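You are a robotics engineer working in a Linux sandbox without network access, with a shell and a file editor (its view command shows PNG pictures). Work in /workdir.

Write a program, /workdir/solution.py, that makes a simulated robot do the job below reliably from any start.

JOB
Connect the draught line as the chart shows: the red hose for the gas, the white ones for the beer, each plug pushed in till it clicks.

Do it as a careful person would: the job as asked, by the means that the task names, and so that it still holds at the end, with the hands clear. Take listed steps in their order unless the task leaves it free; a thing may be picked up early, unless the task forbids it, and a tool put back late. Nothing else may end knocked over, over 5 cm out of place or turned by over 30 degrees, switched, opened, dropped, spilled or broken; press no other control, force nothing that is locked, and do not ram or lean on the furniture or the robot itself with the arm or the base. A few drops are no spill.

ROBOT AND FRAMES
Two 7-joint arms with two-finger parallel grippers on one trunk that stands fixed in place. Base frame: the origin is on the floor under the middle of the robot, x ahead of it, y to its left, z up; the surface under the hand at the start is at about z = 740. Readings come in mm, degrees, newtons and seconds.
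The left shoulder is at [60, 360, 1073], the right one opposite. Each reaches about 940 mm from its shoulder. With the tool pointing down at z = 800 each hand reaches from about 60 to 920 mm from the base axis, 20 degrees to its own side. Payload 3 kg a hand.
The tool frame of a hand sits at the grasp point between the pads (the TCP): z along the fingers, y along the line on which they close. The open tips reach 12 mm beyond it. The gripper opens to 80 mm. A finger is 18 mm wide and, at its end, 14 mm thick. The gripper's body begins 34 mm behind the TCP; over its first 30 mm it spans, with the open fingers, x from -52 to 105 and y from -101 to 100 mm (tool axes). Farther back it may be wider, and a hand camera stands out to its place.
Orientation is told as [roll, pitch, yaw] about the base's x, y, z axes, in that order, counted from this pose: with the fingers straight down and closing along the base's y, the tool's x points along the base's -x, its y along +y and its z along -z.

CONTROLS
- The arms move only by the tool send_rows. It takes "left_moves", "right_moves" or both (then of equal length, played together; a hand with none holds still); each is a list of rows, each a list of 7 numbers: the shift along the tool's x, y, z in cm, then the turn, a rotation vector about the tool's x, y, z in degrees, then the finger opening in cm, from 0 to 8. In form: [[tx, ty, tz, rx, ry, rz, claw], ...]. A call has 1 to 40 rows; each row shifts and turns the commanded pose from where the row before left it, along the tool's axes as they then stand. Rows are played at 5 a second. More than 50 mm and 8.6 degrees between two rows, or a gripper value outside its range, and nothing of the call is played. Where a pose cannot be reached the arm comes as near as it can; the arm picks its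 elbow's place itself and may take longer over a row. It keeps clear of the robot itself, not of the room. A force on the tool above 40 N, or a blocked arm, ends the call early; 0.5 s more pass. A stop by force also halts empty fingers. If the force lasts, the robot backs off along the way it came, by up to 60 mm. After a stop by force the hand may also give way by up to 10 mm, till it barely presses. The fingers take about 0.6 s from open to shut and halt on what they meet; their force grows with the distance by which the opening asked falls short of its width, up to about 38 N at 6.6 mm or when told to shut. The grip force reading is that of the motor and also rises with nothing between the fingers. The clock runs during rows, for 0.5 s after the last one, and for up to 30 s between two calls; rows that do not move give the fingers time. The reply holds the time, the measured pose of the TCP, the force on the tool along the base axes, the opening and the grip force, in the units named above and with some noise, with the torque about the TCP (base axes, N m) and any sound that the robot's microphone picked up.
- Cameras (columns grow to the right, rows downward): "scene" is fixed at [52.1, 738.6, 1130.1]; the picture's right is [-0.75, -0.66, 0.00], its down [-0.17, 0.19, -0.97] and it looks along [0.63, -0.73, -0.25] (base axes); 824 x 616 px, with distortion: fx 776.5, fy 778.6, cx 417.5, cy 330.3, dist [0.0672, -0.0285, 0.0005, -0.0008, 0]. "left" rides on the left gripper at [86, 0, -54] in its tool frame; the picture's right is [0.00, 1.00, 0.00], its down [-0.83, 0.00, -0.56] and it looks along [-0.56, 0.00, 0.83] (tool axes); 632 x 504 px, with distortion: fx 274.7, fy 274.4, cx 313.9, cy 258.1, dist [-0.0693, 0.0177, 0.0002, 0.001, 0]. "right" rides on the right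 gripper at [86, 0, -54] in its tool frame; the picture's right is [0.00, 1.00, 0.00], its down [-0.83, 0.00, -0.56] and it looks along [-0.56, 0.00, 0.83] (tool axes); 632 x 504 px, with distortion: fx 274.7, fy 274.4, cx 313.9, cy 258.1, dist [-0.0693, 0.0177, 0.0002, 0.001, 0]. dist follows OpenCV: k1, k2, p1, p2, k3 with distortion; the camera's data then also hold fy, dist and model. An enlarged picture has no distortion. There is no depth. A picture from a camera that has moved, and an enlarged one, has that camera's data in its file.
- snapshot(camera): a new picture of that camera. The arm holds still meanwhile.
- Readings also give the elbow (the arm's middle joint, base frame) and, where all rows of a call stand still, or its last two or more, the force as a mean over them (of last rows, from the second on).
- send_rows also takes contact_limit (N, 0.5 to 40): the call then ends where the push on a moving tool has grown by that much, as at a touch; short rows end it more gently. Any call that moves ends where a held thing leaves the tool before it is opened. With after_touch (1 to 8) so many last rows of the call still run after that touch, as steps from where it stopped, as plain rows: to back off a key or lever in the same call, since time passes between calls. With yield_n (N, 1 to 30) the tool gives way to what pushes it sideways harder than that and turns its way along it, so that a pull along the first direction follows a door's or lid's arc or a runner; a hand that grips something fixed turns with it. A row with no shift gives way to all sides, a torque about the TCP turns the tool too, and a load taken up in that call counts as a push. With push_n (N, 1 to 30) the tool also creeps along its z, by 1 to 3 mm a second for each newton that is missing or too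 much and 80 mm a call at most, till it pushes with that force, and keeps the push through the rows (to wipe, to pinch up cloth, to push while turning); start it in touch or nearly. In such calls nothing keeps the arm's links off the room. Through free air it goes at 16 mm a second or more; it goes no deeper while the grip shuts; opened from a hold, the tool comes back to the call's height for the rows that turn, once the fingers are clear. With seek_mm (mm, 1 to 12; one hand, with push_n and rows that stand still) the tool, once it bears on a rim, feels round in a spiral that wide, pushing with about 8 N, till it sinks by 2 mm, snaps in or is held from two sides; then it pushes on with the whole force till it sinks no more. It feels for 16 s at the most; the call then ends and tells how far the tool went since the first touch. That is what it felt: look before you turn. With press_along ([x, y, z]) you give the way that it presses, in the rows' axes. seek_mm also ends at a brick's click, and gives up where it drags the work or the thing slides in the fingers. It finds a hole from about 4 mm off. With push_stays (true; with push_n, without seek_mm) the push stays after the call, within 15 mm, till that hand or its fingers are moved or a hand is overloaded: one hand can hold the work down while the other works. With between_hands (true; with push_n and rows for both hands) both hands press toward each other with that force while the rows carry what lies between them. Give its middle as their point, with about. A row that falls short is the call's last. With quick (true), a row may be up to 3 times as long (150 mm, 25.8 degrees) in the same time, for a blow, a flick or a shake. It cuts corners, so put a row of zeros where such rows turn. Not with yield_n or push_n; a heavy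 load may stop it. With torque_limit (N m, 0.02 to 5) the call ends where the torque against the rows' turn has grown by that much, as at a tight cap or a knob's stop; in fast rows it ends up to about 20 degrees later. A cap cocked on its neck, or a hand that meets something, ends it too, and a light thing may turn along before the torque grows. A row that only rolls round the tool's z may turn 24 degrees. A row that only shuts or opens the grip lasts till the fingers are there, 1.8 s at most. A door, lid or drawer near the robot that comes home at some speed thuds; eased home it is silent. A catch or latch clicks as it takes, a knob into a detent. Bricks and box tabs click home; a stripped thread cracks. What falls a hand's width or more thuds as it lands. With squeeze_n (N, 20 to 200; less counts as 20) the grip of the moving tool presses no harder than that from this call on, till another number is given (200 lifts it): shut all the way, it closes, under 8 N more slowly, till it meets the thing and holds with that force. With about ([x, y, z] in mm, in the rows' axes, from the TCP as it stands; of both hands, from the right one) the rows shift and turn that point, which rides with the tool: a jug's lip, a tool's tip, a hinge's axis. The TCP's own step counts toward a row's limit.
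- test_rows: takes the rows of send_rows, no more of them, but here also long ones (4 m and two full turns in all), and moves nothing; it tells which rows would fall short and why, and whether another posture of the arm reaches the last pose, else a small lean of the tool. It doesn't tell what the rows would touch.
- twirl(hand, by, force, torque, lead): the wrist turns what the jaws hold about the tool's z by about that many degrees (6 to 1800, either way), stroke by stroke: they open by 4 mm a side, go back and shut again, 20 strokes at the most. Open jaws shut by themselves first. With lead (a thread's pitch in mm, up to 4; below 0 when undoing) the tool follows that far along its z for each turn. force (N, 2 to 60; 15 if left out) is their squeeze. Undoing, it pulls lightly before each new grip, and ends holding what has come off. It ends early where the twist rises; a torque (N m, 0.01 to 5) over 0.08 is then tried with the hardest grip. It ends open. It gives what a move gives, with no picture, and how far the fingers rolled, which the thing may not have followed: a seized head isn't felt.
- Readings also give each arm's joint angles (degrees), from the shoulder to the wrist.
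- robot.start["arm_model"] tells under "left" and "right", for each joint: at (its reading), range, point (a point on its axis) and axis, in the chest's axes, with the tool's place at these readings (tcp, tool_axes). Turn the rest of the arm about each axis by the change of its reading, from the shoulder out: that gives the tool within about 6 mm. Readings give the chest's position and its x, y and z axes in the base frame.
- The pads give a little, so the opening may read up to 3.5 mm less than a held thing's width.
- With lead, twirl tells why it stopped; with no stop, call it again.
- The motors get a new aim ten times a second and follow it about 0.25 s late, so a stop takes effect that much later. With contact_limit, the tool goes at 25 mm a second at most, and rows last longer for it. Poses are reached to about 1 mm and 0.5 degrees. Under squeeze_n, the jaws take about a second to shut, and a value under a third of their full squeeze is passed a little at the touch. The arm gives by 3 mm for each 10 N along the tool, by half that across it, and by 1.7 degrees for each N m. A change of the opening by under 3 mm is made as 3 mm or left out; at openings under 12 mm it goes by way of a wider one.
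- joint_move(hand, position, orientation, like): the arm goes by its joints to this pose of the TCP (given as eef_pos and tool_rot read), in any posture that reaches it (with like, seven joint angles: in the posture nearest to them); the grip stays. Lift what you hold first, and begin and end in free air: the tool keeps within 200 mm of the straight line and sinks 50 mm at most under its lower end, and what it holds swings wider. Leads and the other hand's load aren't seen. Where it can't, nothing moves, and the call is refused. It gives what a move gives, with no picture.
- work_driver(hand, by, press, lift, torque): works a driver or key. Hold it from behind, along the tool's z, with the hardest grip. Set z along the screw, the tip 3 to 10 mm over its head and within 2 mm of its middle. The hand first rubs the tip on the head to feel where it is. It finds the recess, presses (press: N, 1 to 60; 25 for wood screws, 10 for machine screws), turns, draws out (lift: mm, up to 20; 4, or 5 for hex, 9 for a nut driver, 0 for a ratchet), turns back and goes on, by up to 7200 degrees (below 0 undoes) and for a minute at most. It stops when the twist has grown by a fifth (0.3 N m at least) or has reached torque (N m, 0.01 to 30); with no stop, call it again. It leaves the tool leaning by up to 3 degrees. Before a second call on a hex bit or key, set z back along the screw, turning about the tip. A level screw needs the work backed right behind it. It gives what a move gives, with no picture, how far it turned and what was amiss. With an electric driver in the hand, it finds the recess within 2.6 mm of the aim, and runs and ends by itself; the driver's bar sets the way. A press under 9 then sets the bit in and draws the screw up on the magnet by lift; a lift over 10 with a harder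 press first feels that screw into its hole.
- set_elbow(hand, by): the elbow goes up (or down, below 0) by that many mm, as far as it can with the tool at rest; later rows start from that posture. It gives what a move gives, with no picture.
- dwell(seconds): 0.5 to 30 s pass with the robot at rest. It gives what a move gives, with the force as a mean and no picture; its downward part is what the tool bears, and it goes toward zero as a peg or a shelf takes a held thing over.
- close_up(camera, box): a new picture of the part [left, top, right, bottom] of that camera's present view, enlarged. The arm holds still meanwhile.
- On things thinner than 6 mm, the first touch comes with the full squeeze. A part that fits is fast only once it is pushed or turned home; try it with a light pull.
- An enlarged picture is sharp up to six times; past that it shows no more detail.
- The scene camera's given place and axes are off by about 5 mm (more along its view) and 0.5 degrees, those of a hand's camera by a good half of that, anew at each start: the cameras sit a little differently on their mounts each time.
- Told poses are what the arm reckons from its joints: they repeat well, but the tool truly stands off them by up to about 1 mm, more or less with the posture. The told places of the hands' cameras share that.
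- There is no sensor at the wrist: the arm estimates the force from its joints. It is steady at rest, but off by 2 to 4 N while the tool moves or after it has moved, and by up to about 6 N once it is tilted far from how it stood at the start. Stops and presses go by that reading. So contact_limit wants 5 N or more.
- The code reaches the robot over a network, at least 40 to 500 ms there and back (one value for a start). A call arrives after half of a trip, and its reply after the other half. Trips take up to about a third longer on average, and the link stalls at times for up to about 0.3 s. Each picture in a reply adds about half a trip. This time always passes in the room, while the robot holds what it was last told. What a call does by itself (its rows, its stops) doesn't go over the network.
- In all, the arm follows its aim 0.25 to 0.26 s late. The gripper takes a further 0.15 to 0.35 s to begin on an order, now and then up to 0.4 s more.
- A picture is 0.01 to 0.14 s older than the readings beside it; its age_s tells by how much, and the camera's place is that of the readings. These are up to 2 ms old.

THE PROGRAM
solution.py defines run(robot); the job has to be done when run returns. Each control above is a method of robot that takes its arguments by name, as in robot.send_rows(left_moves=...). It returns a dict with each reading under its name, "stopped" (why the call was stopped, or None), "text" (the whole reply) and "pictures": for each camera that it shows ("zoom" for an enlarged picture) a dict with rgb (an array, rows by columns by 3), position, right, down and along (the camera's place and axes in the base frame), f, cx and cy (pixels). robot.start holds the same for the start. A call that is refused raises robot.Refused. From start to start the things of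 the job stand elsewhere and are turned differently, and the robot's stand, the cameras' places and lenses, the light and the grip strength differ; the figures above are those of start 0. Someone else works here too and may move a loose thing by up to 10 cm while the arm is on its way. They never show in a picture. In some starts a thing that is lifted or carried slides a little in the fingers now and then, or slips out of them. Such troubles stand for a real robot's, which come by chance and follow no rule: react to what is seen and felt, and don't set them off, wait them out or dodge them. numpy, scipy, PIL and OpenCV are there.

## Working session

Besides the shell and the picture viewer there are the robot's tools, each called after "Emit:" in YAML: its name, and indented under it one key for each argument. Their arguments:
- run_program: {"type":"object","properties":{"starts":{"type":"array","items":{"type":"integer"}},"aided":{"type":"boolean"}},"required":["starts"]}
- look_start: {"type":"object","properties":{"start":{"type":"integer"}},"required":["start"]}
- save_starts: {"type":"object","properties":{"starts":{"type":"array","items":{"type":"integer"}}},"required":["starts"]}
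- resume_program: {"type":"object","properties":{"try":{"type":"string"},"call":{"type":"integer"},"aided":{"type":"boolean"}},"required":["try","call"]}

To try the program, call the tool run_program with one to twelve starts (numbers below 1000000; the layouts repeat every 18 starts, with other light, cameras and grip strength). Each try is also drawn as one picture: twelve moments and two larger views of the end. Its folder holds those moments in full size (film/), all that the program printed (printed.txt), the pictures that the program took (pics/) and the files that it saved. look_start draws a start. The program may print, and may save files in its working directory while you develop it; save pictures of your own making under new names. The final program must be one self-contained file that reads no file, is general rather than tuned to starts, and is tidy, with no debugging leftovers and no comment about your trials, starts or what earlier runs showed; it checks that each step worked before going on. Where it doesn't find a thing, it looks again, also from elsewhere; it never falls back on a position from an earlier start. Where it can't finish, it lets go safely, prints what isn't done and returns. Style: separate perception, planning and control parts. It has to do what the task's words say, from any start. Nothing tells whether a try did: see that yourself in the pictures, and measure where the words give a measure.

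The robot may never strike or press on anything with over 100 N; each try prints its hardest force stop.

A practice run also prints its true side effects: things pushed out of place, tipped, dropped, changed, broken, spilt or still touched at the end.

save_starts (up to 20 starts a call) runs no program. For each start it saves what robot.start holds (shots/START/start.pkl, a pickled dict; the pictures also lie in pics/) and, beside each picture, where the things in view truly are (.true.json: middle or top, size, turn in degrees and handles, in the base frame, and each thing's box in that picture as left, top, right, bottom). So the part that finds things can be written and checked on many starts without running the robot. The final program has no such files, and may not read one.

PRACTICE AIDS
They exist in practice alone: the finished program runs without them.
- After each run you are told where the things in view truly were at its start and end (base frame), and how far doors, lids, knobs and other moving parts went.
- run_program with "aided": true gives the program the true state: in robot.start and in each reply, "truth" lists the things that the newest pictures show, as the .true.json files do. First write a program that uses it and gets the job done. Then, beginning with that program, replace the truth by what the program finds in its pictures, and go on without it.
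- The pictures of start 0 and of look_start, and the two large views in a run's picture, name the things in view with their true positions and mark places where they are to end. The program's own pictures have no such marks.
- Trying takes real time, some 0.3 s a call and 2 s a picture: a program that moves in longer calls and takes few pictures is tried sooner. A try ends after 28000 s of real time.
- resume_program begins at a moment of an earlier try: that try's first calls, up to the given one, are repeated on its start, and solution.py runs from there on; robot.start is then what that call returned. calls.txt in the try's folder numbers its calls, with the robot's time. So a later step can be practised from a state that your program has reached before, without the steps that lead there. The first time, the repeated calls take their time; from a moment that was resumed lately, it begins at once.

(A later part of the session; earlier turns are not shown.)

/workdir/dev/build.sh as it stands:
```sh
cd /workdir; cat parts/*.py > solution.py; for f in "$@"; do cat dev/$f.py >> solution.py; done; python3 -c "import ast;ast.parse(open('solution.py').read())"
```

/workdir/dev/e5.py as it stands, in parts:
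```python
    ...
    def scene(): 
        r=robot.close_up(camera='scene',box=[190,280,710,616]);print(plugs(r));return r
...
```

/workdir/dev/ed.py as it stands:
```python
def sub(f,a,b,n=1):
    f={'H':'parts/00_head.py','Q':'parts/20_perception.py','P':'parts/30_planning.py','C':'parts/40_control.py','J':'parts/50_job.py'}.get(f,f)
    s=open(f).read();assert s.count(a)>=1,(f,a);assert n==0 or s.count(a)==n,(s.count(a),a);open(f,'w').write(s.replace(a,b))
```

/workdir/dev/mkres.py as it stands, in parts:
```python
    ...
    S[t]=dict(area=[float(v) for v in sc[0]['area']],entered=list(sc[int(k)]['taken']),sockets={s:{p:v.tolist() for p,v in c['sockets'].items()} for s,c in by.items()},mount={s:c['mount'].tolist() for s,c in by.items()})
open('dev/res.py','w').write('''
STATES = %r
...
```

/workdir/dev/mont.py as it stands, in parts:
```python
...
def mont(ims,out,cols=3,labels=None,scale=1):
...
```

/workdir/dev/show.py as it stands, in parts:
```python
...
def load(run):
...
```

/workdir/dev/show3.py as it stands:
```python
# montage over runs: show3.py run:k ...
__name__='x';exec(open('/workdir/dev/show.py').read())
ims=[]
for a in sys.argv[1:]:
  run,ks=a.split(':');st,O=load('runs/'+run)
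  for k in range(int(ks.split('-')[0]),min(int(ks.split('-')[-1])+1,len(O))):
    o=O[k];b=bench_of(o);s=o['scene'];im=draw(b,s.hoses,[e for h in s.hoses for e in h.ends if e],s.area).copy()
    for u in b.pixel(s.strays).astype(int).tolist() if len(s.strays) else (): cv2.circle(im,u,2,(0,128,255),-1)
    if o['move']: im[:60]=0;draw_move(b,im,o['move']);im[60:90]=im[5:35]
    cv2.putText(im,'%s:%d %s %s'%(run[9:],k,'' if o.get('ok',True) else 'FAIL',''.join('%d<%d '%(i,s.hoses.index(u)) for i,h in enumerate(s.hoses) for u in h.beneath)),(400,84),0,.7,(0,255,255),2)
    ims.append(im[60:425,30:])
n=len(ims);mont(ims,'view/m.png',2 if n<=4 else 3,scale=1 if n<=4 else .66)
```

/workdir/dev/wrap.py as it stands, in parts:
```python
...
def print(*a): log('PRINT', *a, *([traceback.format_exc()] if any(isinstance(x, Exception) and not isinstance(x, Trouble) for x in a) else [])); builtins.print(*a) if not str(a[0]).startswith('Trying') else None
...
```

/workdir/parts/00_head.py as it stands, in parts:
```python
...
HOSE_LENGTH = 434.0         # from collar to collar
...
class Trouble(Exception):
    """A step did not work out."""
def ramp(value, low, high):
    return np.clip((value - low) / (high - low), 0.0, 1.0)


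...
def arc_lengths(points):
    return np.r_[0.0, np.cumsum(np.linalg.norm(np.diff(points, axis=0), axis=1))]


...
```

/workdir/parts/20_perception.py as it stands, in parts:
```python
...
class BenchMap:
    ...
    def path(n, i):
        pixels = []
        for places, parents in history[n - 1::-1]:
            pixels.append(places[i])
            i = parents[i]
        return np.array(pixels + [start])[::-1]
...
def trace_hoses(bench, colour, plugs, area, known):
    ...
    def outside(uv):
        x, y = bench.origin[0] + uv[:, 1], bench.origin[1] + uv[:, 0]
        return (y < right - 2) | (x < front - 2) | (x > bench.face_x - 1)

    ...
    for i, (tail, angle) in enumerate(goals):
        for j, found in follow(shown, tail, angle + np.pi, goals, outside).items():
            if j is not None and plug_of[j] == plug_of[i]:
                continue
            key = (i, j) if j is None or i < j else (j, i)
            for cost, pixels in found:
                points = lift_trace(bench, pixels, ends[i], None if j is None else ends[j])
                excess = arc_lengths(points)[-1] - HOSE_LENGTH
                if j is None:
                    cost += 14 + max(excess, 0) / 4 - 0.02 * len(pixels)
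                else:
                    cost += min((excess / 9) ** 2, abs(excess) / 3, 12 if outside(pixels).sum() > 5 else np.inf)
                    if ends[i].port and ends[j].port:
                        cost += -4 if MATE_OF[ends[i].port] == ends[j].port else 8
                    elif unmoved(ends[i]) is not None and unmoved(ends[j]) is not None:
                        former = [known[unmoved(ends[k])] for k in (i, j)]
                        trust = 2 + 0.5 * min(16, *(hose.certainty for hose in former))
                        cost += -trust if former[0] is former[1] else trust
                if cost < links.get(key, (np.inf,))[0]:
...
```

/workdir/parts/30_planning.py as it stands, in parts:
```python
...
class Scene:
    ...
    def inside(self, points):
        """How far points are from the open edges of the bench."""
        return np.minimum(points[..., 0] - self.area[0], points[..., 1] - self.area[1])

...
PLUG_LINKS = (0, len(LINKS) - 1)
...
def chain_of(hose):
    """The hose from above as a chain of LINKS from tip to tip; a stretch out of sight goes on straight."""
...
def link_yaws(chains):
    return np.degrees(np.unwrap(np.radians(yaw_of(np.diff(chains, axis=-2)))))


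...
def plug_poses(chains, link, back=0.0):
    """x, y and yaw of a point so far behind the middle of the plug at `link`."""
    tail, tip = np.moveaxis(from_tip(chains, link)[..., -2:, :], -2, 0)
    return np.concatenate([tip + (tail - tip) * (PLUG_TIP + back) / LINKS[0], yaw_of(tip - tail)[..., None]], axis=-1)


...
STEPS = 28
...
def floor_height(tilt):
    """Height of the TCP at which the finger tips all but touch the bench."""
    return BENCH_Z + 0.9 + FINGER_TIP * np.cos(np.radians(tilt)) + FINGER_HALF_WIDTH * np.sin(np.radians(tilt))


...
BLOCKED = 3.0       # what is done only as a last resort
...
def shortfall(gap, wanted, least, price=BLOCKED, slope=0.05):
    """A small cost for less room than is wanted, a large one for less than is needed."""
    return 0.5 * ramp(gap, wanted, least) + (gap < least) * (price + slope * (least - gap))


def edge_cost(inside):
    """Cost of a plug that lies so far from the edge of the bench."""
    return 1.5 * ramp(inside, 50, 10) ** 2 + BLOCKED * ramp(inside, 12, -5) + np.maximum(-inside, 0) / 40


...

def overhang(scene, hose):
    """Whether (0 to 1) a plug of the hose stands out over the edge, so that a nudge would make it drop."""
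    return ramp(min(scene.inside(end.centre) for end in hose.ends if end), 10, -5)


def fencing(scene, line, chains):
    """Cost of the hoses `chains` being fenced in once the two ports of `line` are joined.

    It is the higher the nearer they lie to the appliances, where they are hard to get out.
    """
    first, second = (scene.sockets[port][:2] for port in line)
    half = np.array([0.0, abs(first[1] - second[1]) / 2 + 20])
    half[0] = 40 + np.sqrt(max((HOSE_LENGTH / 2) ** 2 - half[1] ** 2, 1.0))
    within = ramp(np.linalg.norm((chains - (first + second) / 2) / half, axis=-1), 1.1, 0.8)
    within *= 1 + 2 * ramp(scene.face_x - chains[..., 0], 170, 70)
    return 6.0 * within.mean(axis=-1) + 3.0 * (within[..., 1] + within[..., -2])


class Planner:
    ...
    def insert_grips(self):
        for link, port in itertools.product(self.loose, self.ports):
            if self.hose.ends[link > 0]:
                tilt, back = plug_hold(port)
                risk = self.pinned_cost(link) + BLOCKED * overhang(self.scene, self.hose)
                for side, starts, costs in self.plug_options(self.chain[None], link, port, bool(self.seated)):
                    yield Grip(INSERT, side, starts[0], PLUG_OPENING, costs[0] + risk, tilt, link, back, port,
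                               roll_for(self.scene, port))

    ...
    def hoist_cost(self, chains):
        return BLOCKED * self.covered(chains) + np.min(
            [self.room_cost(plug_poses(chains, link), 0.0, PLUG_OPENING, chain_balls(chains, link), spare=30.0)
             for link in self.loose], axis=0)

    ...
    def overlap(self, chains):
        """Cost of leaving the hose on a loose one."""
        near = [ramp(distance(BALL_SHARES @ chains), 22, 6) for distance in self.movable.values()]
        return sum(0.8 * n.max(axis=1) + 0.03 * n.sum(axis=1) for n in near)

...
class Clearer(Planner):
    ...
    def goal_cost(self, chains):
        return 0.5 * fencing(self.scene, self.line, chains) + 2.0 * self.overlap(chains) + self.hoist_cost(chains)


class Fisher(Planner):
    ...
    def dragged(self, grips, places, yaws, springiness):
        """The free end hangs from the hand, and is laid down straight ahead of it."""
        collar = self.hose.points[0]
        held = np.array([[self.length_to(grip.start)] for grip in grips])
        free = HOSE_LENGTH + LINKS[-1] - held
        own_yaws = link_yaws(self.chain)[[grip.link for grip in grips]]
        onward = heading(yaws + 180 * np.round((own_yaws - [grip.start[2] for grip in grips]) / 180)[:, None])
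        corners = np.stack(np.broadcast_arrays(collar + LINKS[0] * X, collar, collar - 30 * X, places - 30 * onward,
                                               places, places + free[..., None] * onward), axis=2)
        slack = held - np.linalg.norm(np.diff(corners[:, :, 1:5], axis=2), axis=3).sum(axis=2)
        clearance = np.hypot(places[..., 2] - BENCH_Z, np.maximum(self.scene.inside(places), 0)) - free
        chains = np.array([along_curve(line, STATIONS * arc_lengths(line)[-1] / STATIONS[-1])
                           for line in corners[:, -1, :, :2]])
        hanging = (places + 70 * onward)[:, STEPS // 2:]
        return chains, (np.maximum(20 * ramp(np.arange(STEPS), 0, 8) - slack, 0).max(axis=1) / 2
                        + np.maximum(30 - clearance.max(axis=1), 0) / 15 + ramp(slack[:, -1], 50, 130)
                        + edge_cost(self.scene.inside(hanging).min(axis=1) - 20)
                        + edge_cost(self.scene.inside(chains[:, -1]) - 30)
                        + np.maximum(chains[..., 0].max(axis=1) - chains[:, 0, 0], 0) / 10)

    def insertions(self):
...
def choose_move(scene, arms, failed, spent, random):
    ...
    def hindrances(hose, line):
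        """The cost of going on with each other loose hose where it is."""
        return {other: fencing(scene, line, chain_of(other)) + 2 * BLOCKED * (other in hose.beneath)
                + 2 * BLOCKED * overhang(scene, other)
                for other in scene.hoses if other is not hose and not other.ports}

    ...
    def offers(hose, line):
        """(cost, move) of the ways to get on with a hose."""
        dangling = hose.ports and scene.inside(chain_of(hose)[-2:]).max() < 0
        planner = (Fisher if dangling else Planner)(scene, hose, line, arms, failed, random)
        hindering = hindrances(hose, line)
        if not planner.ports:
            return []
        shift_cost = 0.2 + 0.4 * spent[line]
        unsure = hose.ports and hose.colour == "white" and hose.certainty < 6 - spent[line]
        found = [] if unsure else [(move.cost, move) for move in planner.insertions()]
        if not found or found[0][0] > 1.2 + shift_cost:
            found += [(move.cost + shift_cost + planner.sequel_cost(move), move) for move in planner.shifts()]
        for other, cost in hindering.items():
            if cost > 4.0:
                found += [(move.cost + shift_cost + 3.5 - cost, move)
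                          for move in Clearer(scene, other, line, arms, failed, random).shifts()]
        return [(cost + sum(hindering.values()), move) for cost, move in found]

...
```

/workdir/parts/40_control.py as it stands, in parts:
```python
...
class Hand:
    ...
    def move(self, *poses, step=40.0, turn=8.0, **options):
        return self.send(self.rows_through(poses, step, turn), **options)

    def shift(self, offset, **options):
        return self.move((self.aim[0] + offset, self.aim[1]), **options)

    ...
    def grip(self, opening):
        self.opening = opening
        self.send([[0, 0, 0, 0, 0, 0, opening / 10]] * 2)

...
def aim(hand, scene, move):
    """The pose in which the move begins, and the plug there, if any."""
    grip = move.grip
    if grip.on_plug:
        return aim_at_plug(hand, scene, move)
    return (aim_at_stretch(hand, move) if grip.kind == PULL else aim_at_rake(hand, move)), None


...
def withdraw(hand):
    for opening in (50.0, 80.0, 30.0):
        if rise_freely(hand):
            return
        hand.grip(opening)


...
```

View /workdir/view/m.png

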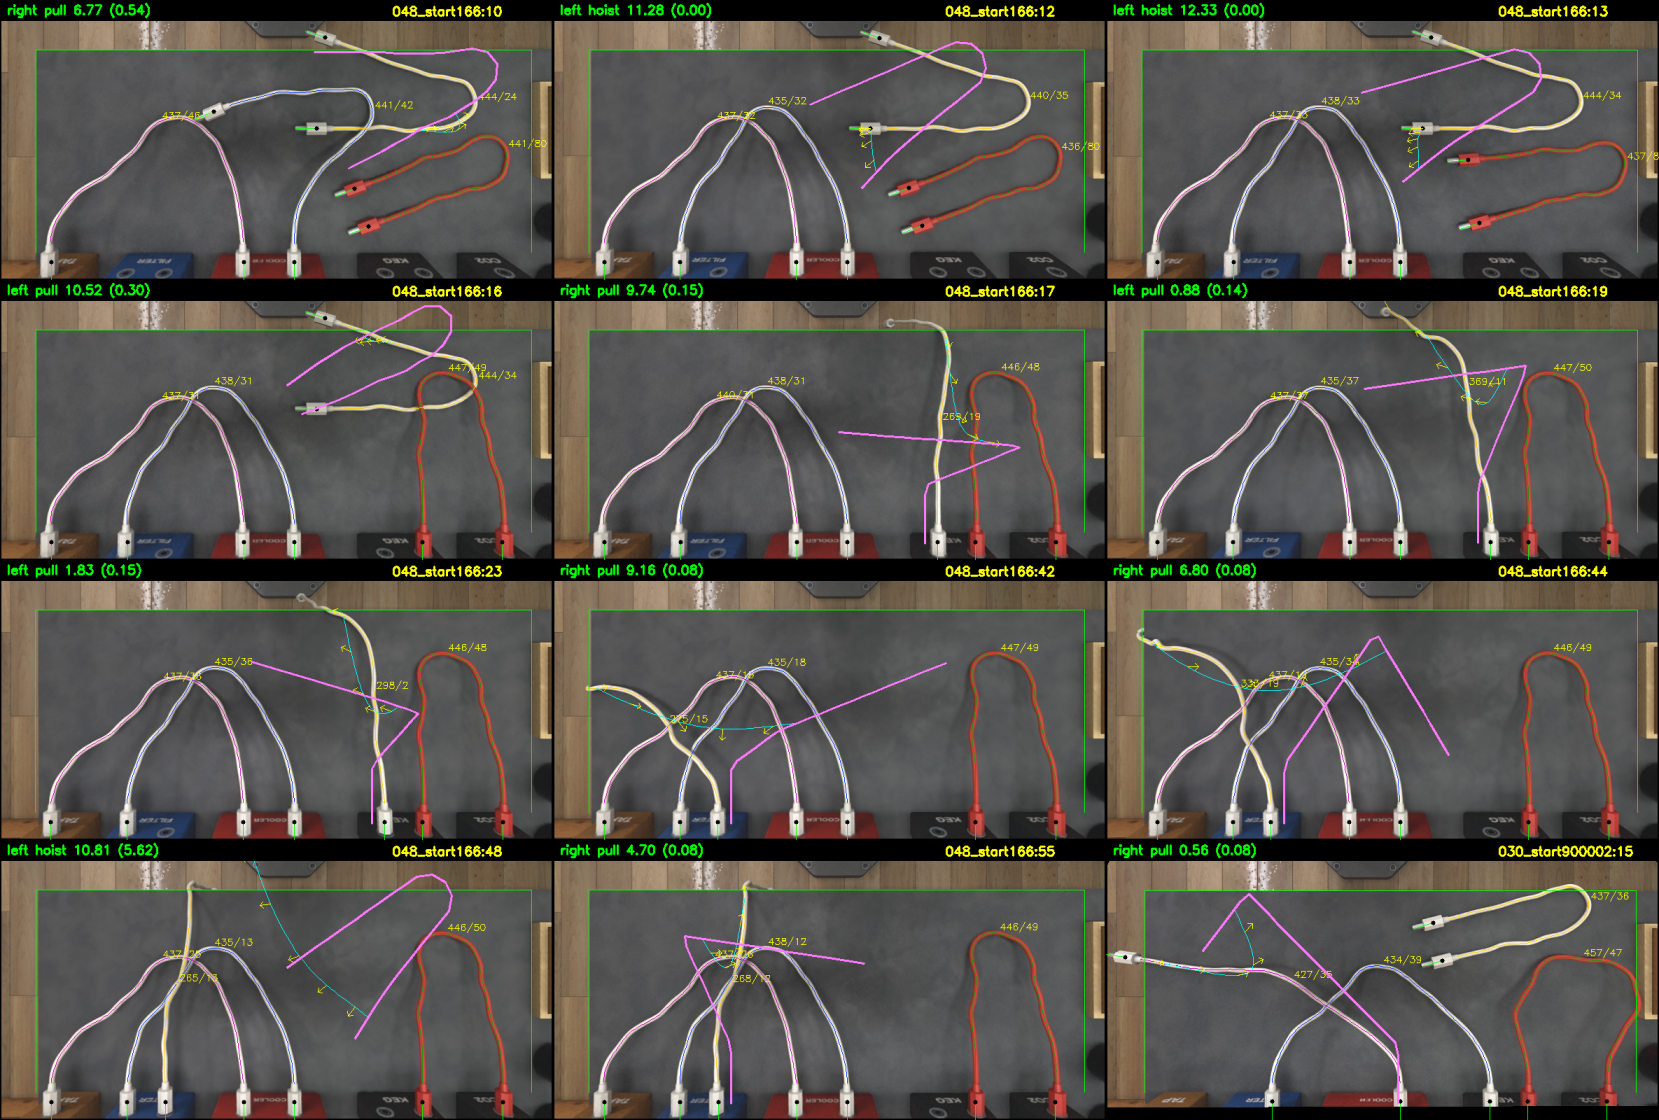

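```bash
cd /workdir && export OMP_NUM_THREADS=1 && cat > /tmp/e.py <<'E'
exec(open('/workdir/dev/ed.py').read())
sub('Q','''                if j is None:
                    cost += 14 + max(excess, 0) / 4 - 0.02 * len(pixels)
''','''                if outside(pixels).all():
                    continue
                if j is None:
                    cost += 14 + max(excess, 0) / 4 - 0.02 * len(pixels)
''')
sub('P','''        hanging = (places + 70 * onward)[:, STEPS // 2:]
        return chains, (np.maximum(20 * ramp(np.arange(STEPS), 0, 8) - slack, 0).max(axis=1) / 2
                        + np.maximum(30 - clearance.max(axis=1), 0) / 15 + ramp(slack[:, -1], 50, 130)
                        + edge_cost(self.scene.inside(hanging).min(axis=1) - 20)
                        + edge_cost(self.scene.inside(chains[:, -1]) - 30)
                        + np.maximum(chains[..., 0].max(axis=1) - chains[:, 0, 0], 0) / 10)
''','''        kinks = np.abs(np.diff(link_yaws(corners[:, -1, :, :2])))
        plug_way = np.concatenate([(places + 70 * onward)[:, STEPS // 2:, :2], chains[:, -1:]], axis=1)
        return chains, (np.maximum(20 * ramp(np.arange(STEPS), 0, 8) - slack, 0).max(axis=1) / 2
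                        + np.maximum(30 - clearance.max(axis=1), 0) / 15 + ramp(slack[:, -1], 50, 130)
                        + 2 * BLOCKED * ramp(kinks.max(axis=1), 60, 130)
                        + edge_cost(self.scene.inside(plug_way).min(axis=1) - 25)
                        + shortfall(self.scene.face_x - plug_way[..., 0].max(axis=1), 50, 15))
''')
sub('P','''        dangling = hose.ports and scene.inside(chain_of(hose)[-2:]).max() < 0
        planner = (Fisher if dangling else Planner)(scene, hose, line, arms, failed, random)
''','''        planner = (Fisher if dangles(scene, hose) else Planner)(scene, hose, line, arms, failed, random)
''')
sub('P','''def fencing(scene, line, chains):''','''def dangles(scene, hose):
    """Whether the free end of a begun hose hangs down over the edge, so that from above it seems short."""
    return bool(hose.ports) and scene.inside(hose.points[-1]) < 5 and arc_lengths(hose.points)[-1] < HOSE_LENGTH - 25


def fencing(scene, line, chains):''')
sub('P','''                + 2 * BLOCKED * overhang(scene, other)
''','''                + 2 * BLOCKED * overhang(scene, other) * (not hose.ports)
''')
sub('P','''        return 0.5 * fencing(self.scene, self.line, chains) + 2.0 * self.overlap(chains) + self.hoist_cost(chains)
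''','''        at_edge = ramp(self.scene.inside(chains[:, self.plug_nodes]).min(axis=1), 20, 0)
        return (0.5 * fencing(self.scene, self.line, chains) + 2.0 * self.overlap(chains) + self.hoist_cost(chains)
                + BLOCKED * at_edge)
''')
E
python /tmp/e.py && python dev/plan.py 048_start166:{10,12,16,17,19,23,42,44,48,50,55} 030_start900002:15
```

```text
048_start166:10 beneath [[], [], [], [1]] strays 0 ('pull', 1, 0.0, 25.0, np.float64(1.1)) 4s
048_start166:12 beneath [[], [], [1], []] strays 0 ('pull', 0, 0.0, 20.0, np.float64(11.6)) 13s
048_start166:16 beneath [[], [], [1], [0, 0]] strays 0 ('pull', 3, 0.0, 20.0, np.float64(10.5)) 10s
048_start166:17 beneath [[], [], [1], []] strays 0 ('pull', 3, 0.0, 20.0, np.float64(4.9)) 3s
048_start166:19 beneath [[], [], [1], []] strays 0 ('pull', 3, 0.0, 20.0, np.float64(1.9)) 3s
048_start166:23 beneath [[], [], [1], []] strays 0 ('pull', 3, 0.0, 20.0, np.float64(3.8)) 3s
048_start166:42 beneath [[], [3], [1, 3], []] strays 0 ('pull', 3, 0.0, 20.0, np.float64(4.2)) 3s
048_start166:44 beneath [[], [3], [1, 3], []] strays 0 ('pull', 3, 0.0, 20.0, np.float64(1.9)) 3s
048_start166:48 beneath [[], [3], [1, 3], []] strays 0 ('pull', 3, 0.0, 20.0, np.float64(4.6)) 3s
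048_start166:50 beneath [[], [3], [1, 3], []] strays 0 ('pull', 3, 0.0, 20.0, np.float64(4.4)) 3s
048_start166:55 beneath [[], [3], [1, 3], []] strays 0 ('pull', 3, 0.0, 20.0, np.float64(5.3)) 3s
030_start900002:15 beneath [[], [2], [], []] strays 0 ('pull', 2, 0.0, 20.0, np.float64(6.7)) 4s
```

View /workdir/view/m.png

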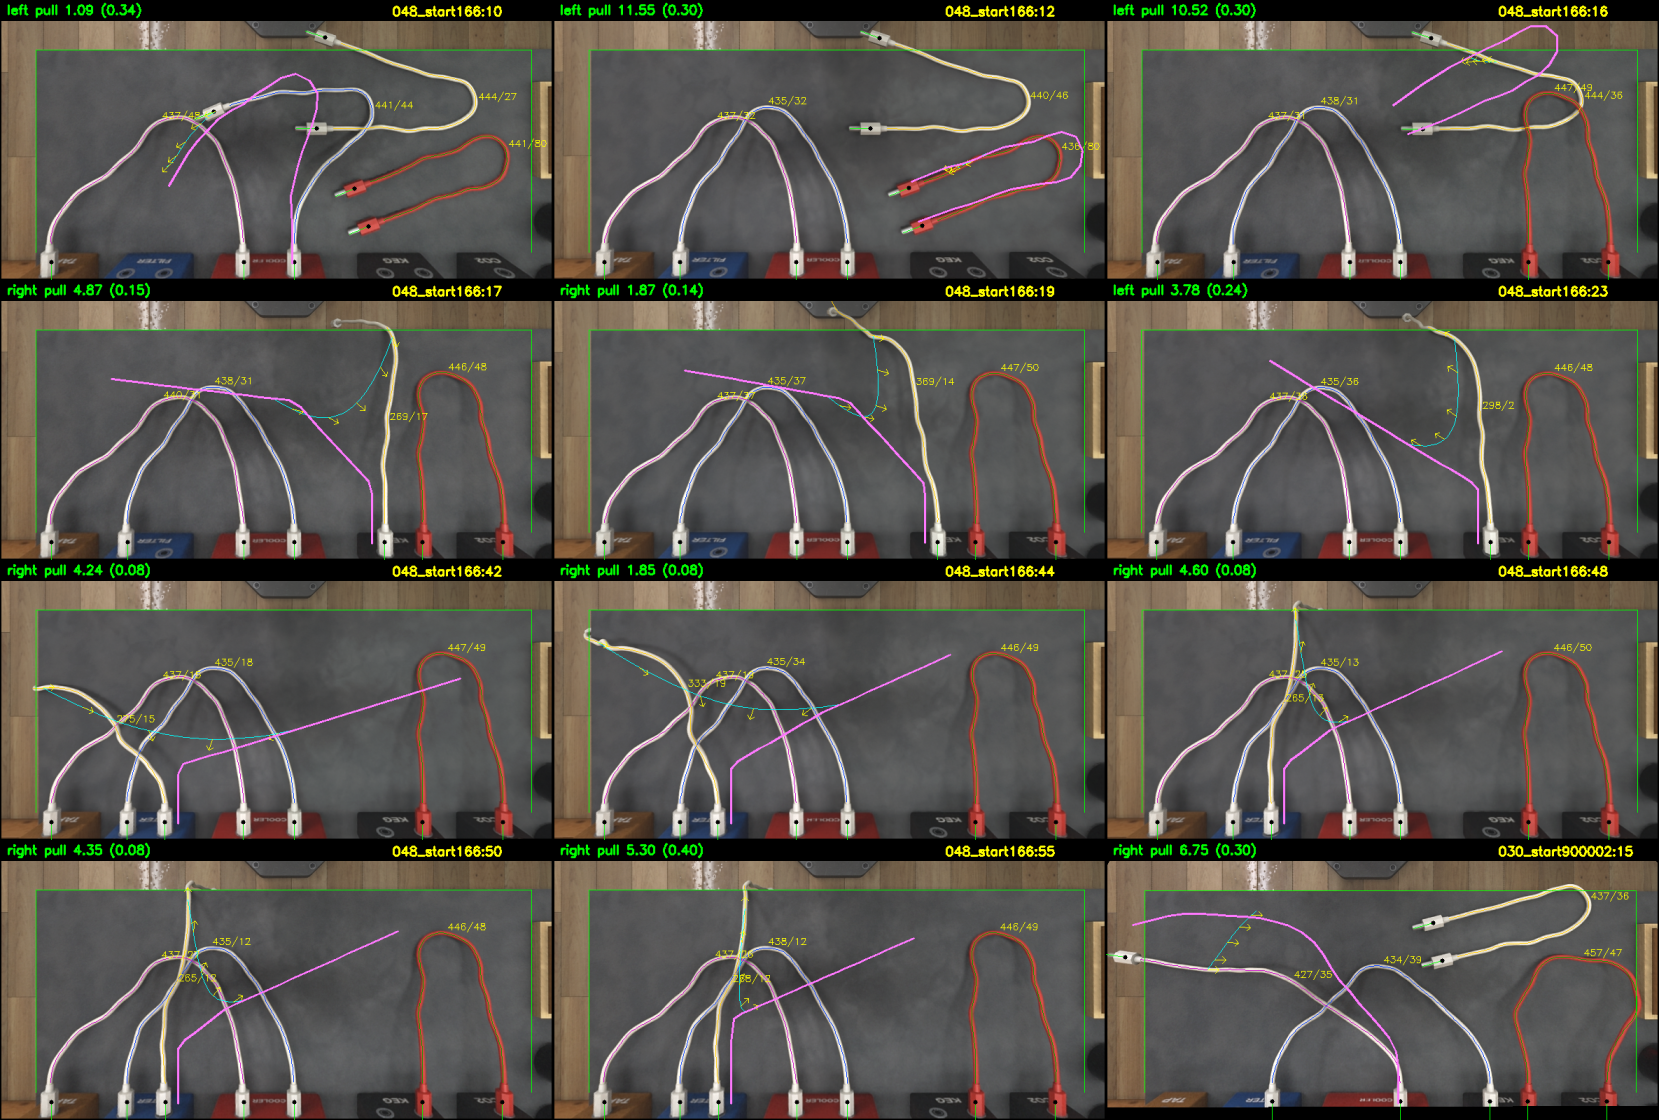

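```bash
cd /workdir && export OMP_NUM_THREADS=1 && cat > /tmp/e.py <<'E'
exec(open('/workdir/dev/ed.py').read())
sub('P','''def overhang(scene, hose):
    """Whether (0 to 1) a plug of the hose stands out over the edge, so that a nudge would make it drop."""
    return ramp(min(scene.inside(end.centre) for end in hose.ends if end), 10, -5)
''','''def overhang(scene, chains, spare=0.0):
    """Whether (0 to 1) a plug of each chain stands out over the edge, so that a nudge would make it drop."""
    return ramp(np.min([scene.inside(plug_poses(chains, link)) for link in PLUG_LINKS], axis=0) - spare, 10, -5)
''')
sub('P','overhang(self.scene, self.hose)','overhang(self.scene, self.chain)')
sub('P','overhang(scene, other)','overhang(scene, chain_of(other))')
sub('P','''        at_edge = ramp(self.scene.inside(chains[:, self.plug_nodes]).min(axis=1), 20, 0)
''','')
sub('P','BLOCKED * at_edge','BLOCKED * overhang(self.scene, chains, spare=10.0)')
E
python /tmp/e.py && python dev/plan.py 048_start166:{12,13,14,16} 030_start900002:{12,15} 043_start105:10 047_start120:10 047_start132:11
python - <<'E'
import pickle,re
S=pickle.load(open('/workdir/runs/048_start166/states.pkl','rb'))
t=open('/workdir/dev/mkres.py').read()
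body=t[t.index("write('''")+9:t.rindex("'''%S")]
open('/workdir/dev/res.py','w').write(body%S)
E
sh dev/build.sh wrap res; awk 'length>120' parts/*.py
```

```text
048_start166:12 beneath [[], [], [1], []] strays 0 ('hoist', 3, 0.0, 25.0, np.float64(11.3)) 5s
048_start166:13 beneath [[], [], [1], []] strays 0 ('hoist', 3, 25.0, 25.0, np.float64(12.3)) 10s
048_start166:14 beneath [[], [], [1], [0, 0, 0, 0]] strays 0 ('hoist', 0, 0.0, 25.0, np.float64(12.1)) 16s
048_start166:16 beneath [[], [], [1], [0, 0]] strays 0 ('pull', 3, 0.0, 25.0, np.float64(9.4)) 10s
030_start900002:12 beneath [[], [], [1], []] strays 0 ('pull', 1, 0.0, 20.0, np.float64(0.9)) 3s
030_start900002:15 beneath [[], [2], [], []] strays 0 ('pull', 2, 0.0, 20.0, np.float64(3.7)) 4s
043_start105:10 beneath [[], [], [], [], []] strays 0 ('hoist', 0, 0.0, 25.0, np.float64(19.7)) 28s
047_start120:10 beneath [[], [], [1], [], []] strays 0 ('hoist', 4, 0.0, 25.0, np.float64(13.5)) 16s
047_start132:11 beneath [[], [], [1], [], []] strays 0 ('hoist', 3, 0.0, 25.0, np.float64(13.3)) 14s
```

View /workdir/view/m.png

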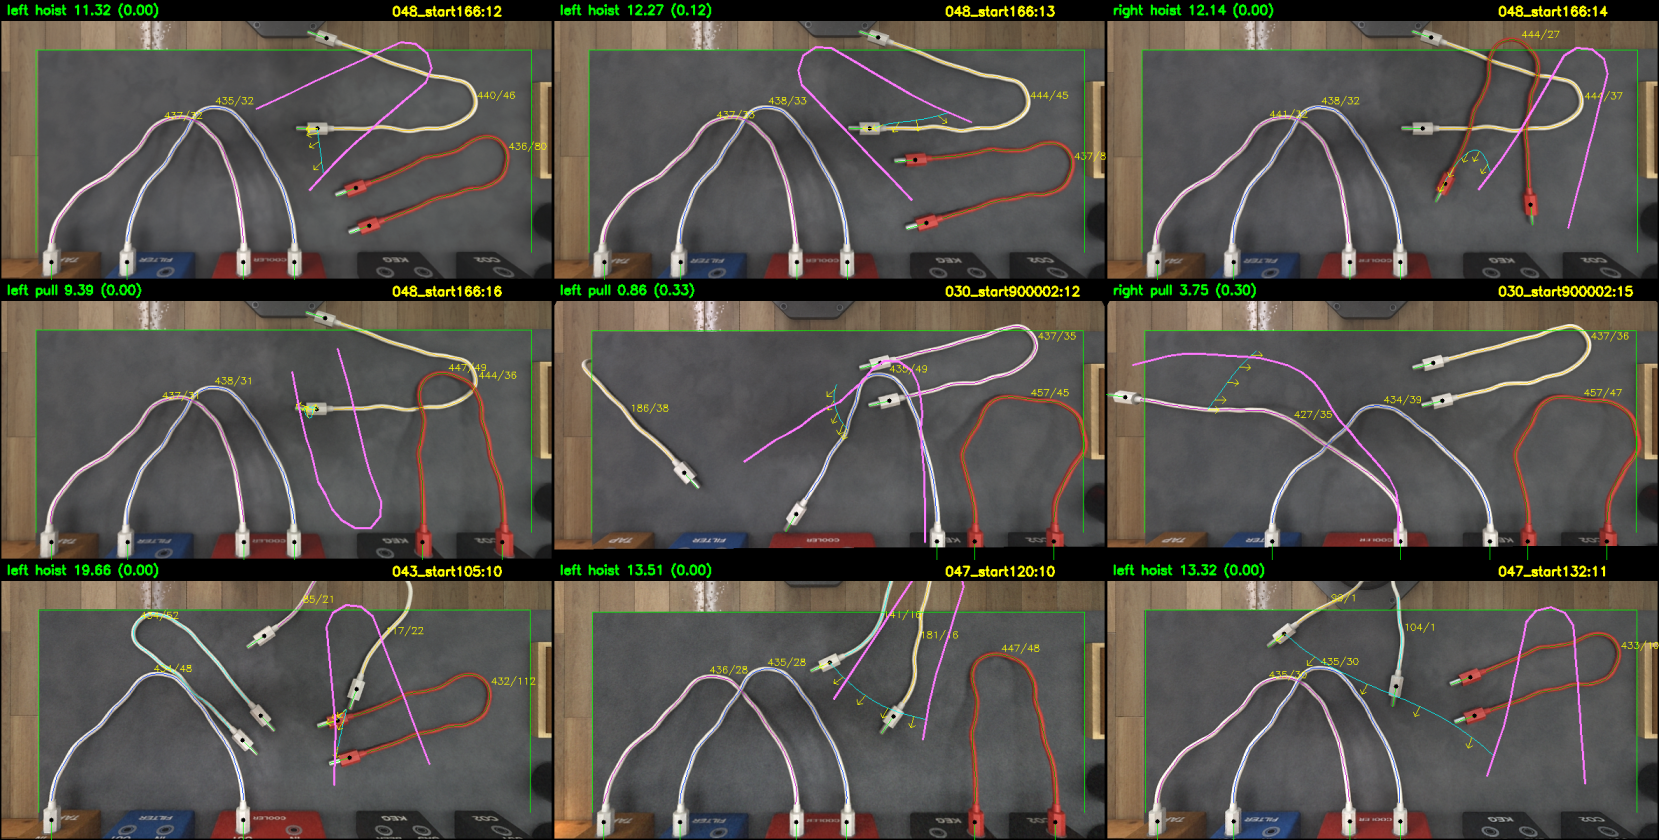

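Emit:
resume_program:
  try: "048_start166"
  call: 382

```text
start 166: the program ran to its end; ended at 1232 s after 106 calls; force stops 0; side effects: none; picture: runs/049_start166/film.png
truly, at the start (base frame, mm): red hose middle [580.0, 205.0, 744.0]; hose plug middle [598.0, 72.0, 748.0], turned 23.0 degrees; hose plug middle [651.0, 91.0, 748.0], turned 23.0 degrees; white hose middle [484.0, 150.0, 744.0]; hose plug middle [457.0, 18.0, 748.0], turned 4.0 degrees; hose plug middle [513.0, 18.0, 748.0], turned 4.0 degrees; white hose middle [655.0, -266.0, 744.0]; hose plug middle [603.0, -156.0, 748.0], turned 36.0 degrees; hose plug middle [652.0, -128.0, 748.0], turned 38.0 degrees; white hose middle [506.0, -193.0, 744.0]; hose plug middle [447.0, -72.0, 748.0], turned 18.0 degrees; hose plug middle [501.0, -59.0, 748.0], turned 18.0 degrees; notched divider middle [515.0, 345.0, 780.0], turned 0.0 degrees; stubby bottle middle [647.0, 357.0, 824.0], turned -15.0 degrees; stubby bottle middle [647.0, 443.0, 824.0], turned -40.0 degrees; stubby bottle middle [733.0, 357.0, 824.0], turned -65.0 degrees
truly, at the end (base frame, mm): red hose middle [551.0, 200.0, 770.0]; hose plug middle [679.0, 149.0, 792.0], turned -91.0 degrees; hose plug middle [679.0, 250.0, 792.0], turned -89.0 degrees; white hose middle [569.0, -36.0, 771.0]; hose plug middle [679.0, -176.0, 792.0], turned -86.0 degrees; hose plug middle [678.0, 101.0, 792.0], turned -91.0 degrees; white hose middle [566.0, -187.0, 768.0]; hose plug middle [679.0, -77.0, 792.0], turned 3.0 degrees; hose plug middle [679.0, -320.0, 792.0], turned -84.0 degrees; white hose middle [560.0, -118.0, 768.0]; hose plug middle [679.0, -13.0, 792.0], turned 12.0 degrees; hose plug middle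 [679.0, -224.0, 792.0], turned 61.0 degrees; thumb nut middle [462.0, 430.0, 747.0], turned -90.0 degrees; notched divider middle [515.0, 345.0, 780.0], turned 0.0 degrees; locking peg middle [517.0, 446.0, 749.0], turned -90.0 degrees; locking peg middle [565.0, 462.0, 749.0], turned -90.0 degrees
All four lines are connected.
pp!pp!pI presses 0 cpu 31
```

```bash
cd /workdir && export OMP_NUM_THREADS=1 && python dev/show3.py 049_start166:0-6; grep -v "^   [0-9]" runs/049_start166/log.txt | cut -c1-200; grep -n "stopped\|heard\|contact" runs/049_start166/log.txt | cut -c1-260
```

```text
SCENE ('CO2 OUT', 'COOLER IN', 'COOLER OUT', 'FILTER OUT', 'KEG BEER', 'KEG GAS', 'TAP IN') [('r', ['CO2 OUT', 'KEG GAS'], 442, 49, True, []), ('w', ['COOLER IN', 'FILTER OUT'], 435, 32, True, []), ('
MOVE pull white right None link 12 [409.5 132.   24.5] cost 4.82 0.16 [508.2 -27.2  80.4]
   STRETCH [409.5 132.  743. ] (np.float64(-6.0), np.float32(0.98694736))
   TEST 19 True
SCENE ('CO2 OUT', 'COOLER IN', 'COOLER OUT', 'FILTER OUT', 'KEG BEER', 'KEG GAS', 'TAP IN') [('r', ['CO2 OUT', 'KEG GAS'], 446, 48, True, []), ('w', ['COOLER IN', 'FILTER OUT'], 435, 37, True, []), ('
MOVE pull white left None link 12 [ 409.7   89.7 -133.6] cost 5.13 0.10 [ 549.5   -6.4 -115.7]
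   STRETCH [409.7  89.7 743. ] (np.float64(-14.0), np.float32(0.24371235))
PRINT Trying anew: the hose is not where it was
SCENE ('CO2 OUT', 'COOLER IN', 'COOLER OUT', 'FILTER OUT', 'KEG BEER', 'KEG GAS', 'TAP IN') [('r', ['CO2 OUT', 'KEG GAS'], 443, 50, True, []), ('w', ['COOLER IN', 'FILTER OUT'], 431, 37, True, []), ('
MOVE pull white right None link 13 [407.9  84.6  57.8] cost 7.02 0.56 [504.9   1.7  77. ]
   STRETCH [407.9  84.6 743. ] (np.float64(-6.0), np.float32(0.99904174))
   TEST 19 True
SCENE ('CO2 OUT', 'COOLER IN', 'COOLER OUT', 'FILTER OUT', 'KEG BEER', 'KEG GAS', 'TAP IN') [('r', ['CO2 OUT', 'KEG GAS'], 446, 48, True, []), ('w', ['COOLER IN', 'FILTER OUT'], 435, 36, True, []), ('
MOVE pull white left None link 13 [ 408.5  118.8 -134.5] cost 8.17 0.14 [ 505.8   32.  -104.8]
   STRETCH [408.5 118.8 743. ] (np.float64(-9.0), np.float32(0.23788662))
PRINT Trying anew: the hose is not where it was
SCENE ('CO2 OUT', 'COOLER IN', 'COOLER OUT', 'FILTER OUT', 'KEG BEER', 'KEG GAS', 'TAP IN') [('r', ['CO2 OUT', 'KEG GAS'], 439, 50, True, []), ('w', ['COOLER IN', 'FILTER OUT'], 431, 44, True, []), ('
MOVE pull white right None link 12 [414.4 120.4  34.2] cost 8.80 0.64 [507.2 -34.2  81. ]
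   STRETCH [414.4 120.4 743. ] (np.float64(-7.0), np.float32(0.9991197))
   TEST 19 True
SCENE ('CO2 OUT', 'COOLER IN', 'COOLER OUT', 'FILTER OUT', 'KEG BEER', 'KEG GAS', 'TAP IN') [('r', ['CO2 OUT', 'KEG GAS'], 446, 50, True, []), ('w', ['COOLER IN', 'FILTER OUT'], 435, 37, True, []), ('
MOVE insert white left FILTER IN link 21 [ 424.5 -134.   -95.5] cost 3.52 0.28 [ 612.2 -176.2    0. ]
   FIT [ 424.1 -140.7  748.3] -96.5 pitch 0.2 from [ 423.6 -140.2  748.3] -95.5 q 0.95
   FIT [ 423.9 -140.2  749.2] -97.7 pitch 1.5 from [ 424.1 -140.7  748.3] -96.5 q 0.92
   TEST 22 True
SCENE ('CO2 OUT', 'COOLER IN', 'COOLER OUT', 'FILTER IN', 'FILTER OUT', 'KEG BEER', 'KEG GAS', 'TAP IN') [('r', ['CO2 OUT', 'KEG GAS'], 442, 49, True, []), ('w', ['COOLER IN', 'FILTER OUT'], 431, 40, 
PRINT All four lines are connected.
79:   1166.0 r [506.9 -34.2 990.2] [-0.2, -0.1, 80.9] F [-0.4, -0.9, 0.6] w 79.8 J [26, 6, 9, 123, -1, 50, -43] heard: thud
99:   1210.7 l [ 670.9 -176.1  799.9] [0.7, -24.3, 0.1] F [-3.8, 0.1, 1.5] w 15.7 J [69, 72, -42, 65, 30, 38, 36] the left tool went since the first touch: [15.0, 0.4, 0.6] heard: snap stopped in row 5 (left hand): it sank and bears again, or is held from two 
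```

View /workdir/view/m.png

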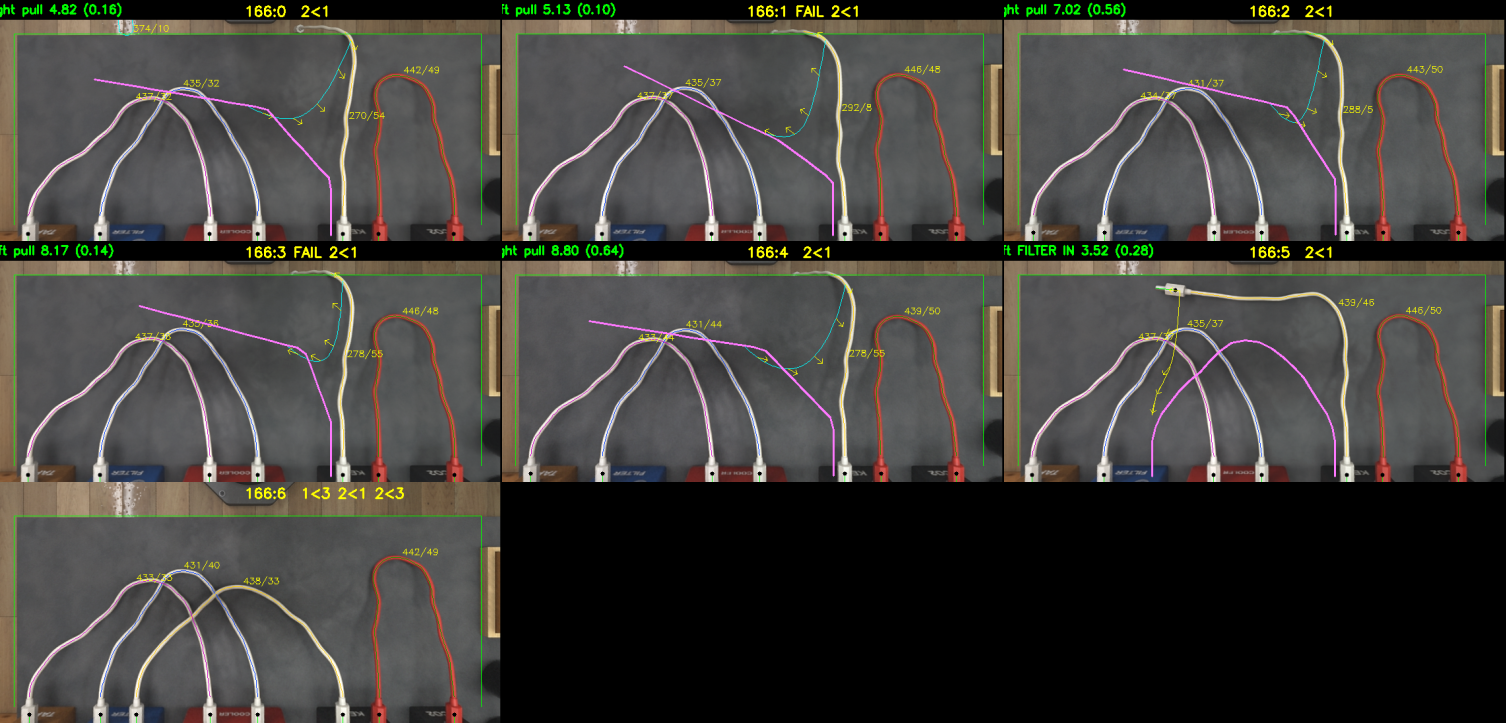

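```bash
cd /workdir && export OMP_NUM_THREADS=1 && sed -n 68,80p runs/049_start166/log.txt | cut -c1-200; cat > dev/filmit.py <<'E'

FILM = []
def shot(hand):
    FILM.append(hand.robot.snapshot(camera='scene')['pictures']['scene']['rgb'][200:, 250:, ::-1].copy())
    cv2.imwrite('f%02d.png' % len(FILM), FILM[-1])
def carry(hand, scene, move, route):
    shot(hand)
    for k in range(0, len(route), 4):
        if not hand.move(*route[k:k + 4], step=15, turn=6, contact_limit=14): raise Trouble('caught')
        shot(hand)
def let_go(hand, grip):
    if hand.opening == 0:
        if hand.width > 2:
            hand.shift(min(floor_height(grip.tilt) + 4 - hand.aim[0][2], 0.0) * Z, step=10, contact_limit=8); shot(hand)
        hand.grip(grip.opening); shot(hand)
        hand.shift(35 * Z, step=20); shot(hand)
    withdraw(hand); shot(hand)
MOST_MOVES = 2
E
sh dev/build.sh wrap res filmit
```

```text
   1126.2 r [418.7 115.1 804. ] [0.1, 0.0, 34.1] F [0.1, 0.5, 0.9] w 20.4 J [51, 32, 1, 116, -1, 31, 19]
   1128.9 r [418.3 114.6 753.9] [0.1, 0.0, 34.1] F [0.2, 0.2, 1.0] w 20.4 J [51, 38, 1, 114, -2, 26, 20]
   1130.4 r [418.3 114.5 753.9] [0.1, 0.0, 34.1] F [0.3, 0.3, 1.0] w 0.0 J [51, 38, 1, 114, -2, 26, 20]
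   1131.9 r [418.3 114.5 753.9] [0.1, 0.0, 34.1] F [0.2, 0.2, 1.1] w 19.9 J [51, 38, 1, 114, -2, 26, 20]
   1132.7 r [418.1 114.3 767.3] [0.1, 0.0, 34.1] F [0.2, -0.4, 0.2] w 19.9 J [51, 36, 1, 115, -1, 27, 20]
   1134.4 r [418.5 114.4 767.5] [0.1, 0.0, 34.1] F [2.1, -1.2, 0.6] w 4.8 J [51, 36, 1, 115, -1, 27, 20]
   1135.8 r [416.2 119.5 778.7] [0.1, -0.1, 34.0] F [4.6, -1.1, 0.5] w 4.8 J [51, 35, 1, 115, -1, 28, 20]
   1152.3 r [506.7 -34.4 778.7] [-0.1, 0.0, 80.9] F [0.7, -0.1, 0.7] w 4.8 J [30, 30, 5, 125, -6, 24, -40]
   1153.8 r [507.3 -33.5 758. ] [-0.1, 0.0, 80.9] F [0.3, 0.4, 2.3] w 4.8 J [30, 34, 4, 123, -7, 22, -39]
   1155.3 r [507.2 -33.5 758. ] [-0.1, 0.0, 80.9] F [-0.2, 0.1, 1.3] w 19.6 J [30, 34, 4, 123, -7, 22, -39]
   1158.7 r [506.9 -34.1 825.7] [-0.1, 0.0, 80.9] F [0.1, 0.1, 0.3] w 19.6 J [28, 24, 6, 126, -5, 29, -40]
   1166.0 r [506.9 -34.2 990.2] [-0.2, -0.1, 80.9] F [-0.4, -0.9, 0.6] w 79.8 J [26, 6, 9, 123, -1, 50, -43] heard: thud
   1168.6 r [ 552.6  -34.  1090.8] [0.1, 8.0, 0.1] F [-0.2, -0.4, 0.4] w 79.8 J [28, 10, 4, 100, 3, 75, 31]
```

Emit:
resume_program:
  try: "048_start166"
  call: 382

```text
start 166: the program ran to its end; ended at 1036 s after 44 calls; force stops 0; side effects: none; picture: runs/050_start166/film.png
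truly, at the start (base frame, mm): red hose middle [580.0, 205.0, 744.0]; hose plug middle [598.0, 72.0, 748.0], turned 23.0 degrees; hose plug middle [651.0, 91.0, 748.0], turned 23.0 degrees; white hose middle [484.0, 150.0, 744.0]; hose plug middle [457.0, 18.0, 748.0], turned 4.0 degrees; hose plug middle [513.0, 18.0, 748.0], turned 4.0 degrees; white hose middle [655.0, -266.0, 744.0]; hose plug middle [603.0, -156.0, 748.0], turned 36.0 degrees; hose plug middle [652.0, -128.0, 748.0], turned 38.0 degrees; white hose middle [506.0, -193.0, 744.0]; hose plug middle [447.0, -72.0, 748.0], turned 18.0 degrees; hose plug middle [501.0, -59.0, 748.0], turned 18.0 degrees; notched divider middle [515.0, 345.0, 780.0], turned 0.0 degrees; stubby bottle middle [647.0, 357.0, 824.0], turned -15.0 degrees; stubby bottle middle [647.0, 443.0, 824.0], turned -40.0 degrees; stubby bottle middle [733.0, 357.0, 824.0], turned -65.0 degrees
truly, at the end (base frame, mm): red hose middle [551.0, 200.0, 770.0]; hose plug middle [679.0, 149.0, 792.0], turned -91.0 degrees; hose plug middle [679.0, 250.0, 792.0], turned -89.0 degrees; white hose middle [469.0, 70.0, 739.0]; hose plug middle [366.0, 18.0, 570.0], turned -98.0 degrees; hose plug middle [679.0, 101.0, 792.0], turned -87.0 degrees; white hose middle [566.0, -187.0, 768.0]; hose plug middle [679.0, -77.0, 792.0], turned 3.0 degrees; hose plug middle [679.0, -320.0, 792.0], turned -84.0 degrees; white hose middle [560.0, -118.0, 768.0]; hose plug middle [679.0, -13.0, 792.0], turned 12.0 degrees; hose plug middle [679.0, -224.0, 792.0], turned 61.0 degrees; thumb nut middle [462.0, 430.0, 747.0], turned -90.0 degrees; notched divider middle [515.0, 345.0, 780.0], turned 0.0 degrees; locking peg middle [517.0, 446.0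, 749.0], turned -90.0 degrees; locking peg middle [565.0, 462.0, 749.0], turned -90.0 degrees
Not done: KEG BEER to FILTER IN
pp! presses 0 cpu 10
```

```bash
cd /workdir && cat > dev/fm.py <<'E'
import sys,glob,cv2
sys.path.insert(0,'dev');from mont import mont
F=sorted(glob.glob('runs/%s/f[0-9]*.png'%sys.argv[1]));a,b=(int(sys.argv[2]),int(sys.argv[3])) if len(sys.argv)>2 else (0,12)
print(len(F));mont([cv2.imread(f) for f in F[a:b]],'view/m.png',4,scale=.7)
E
python dev/fm.py 050_start166
```

```text
11
```

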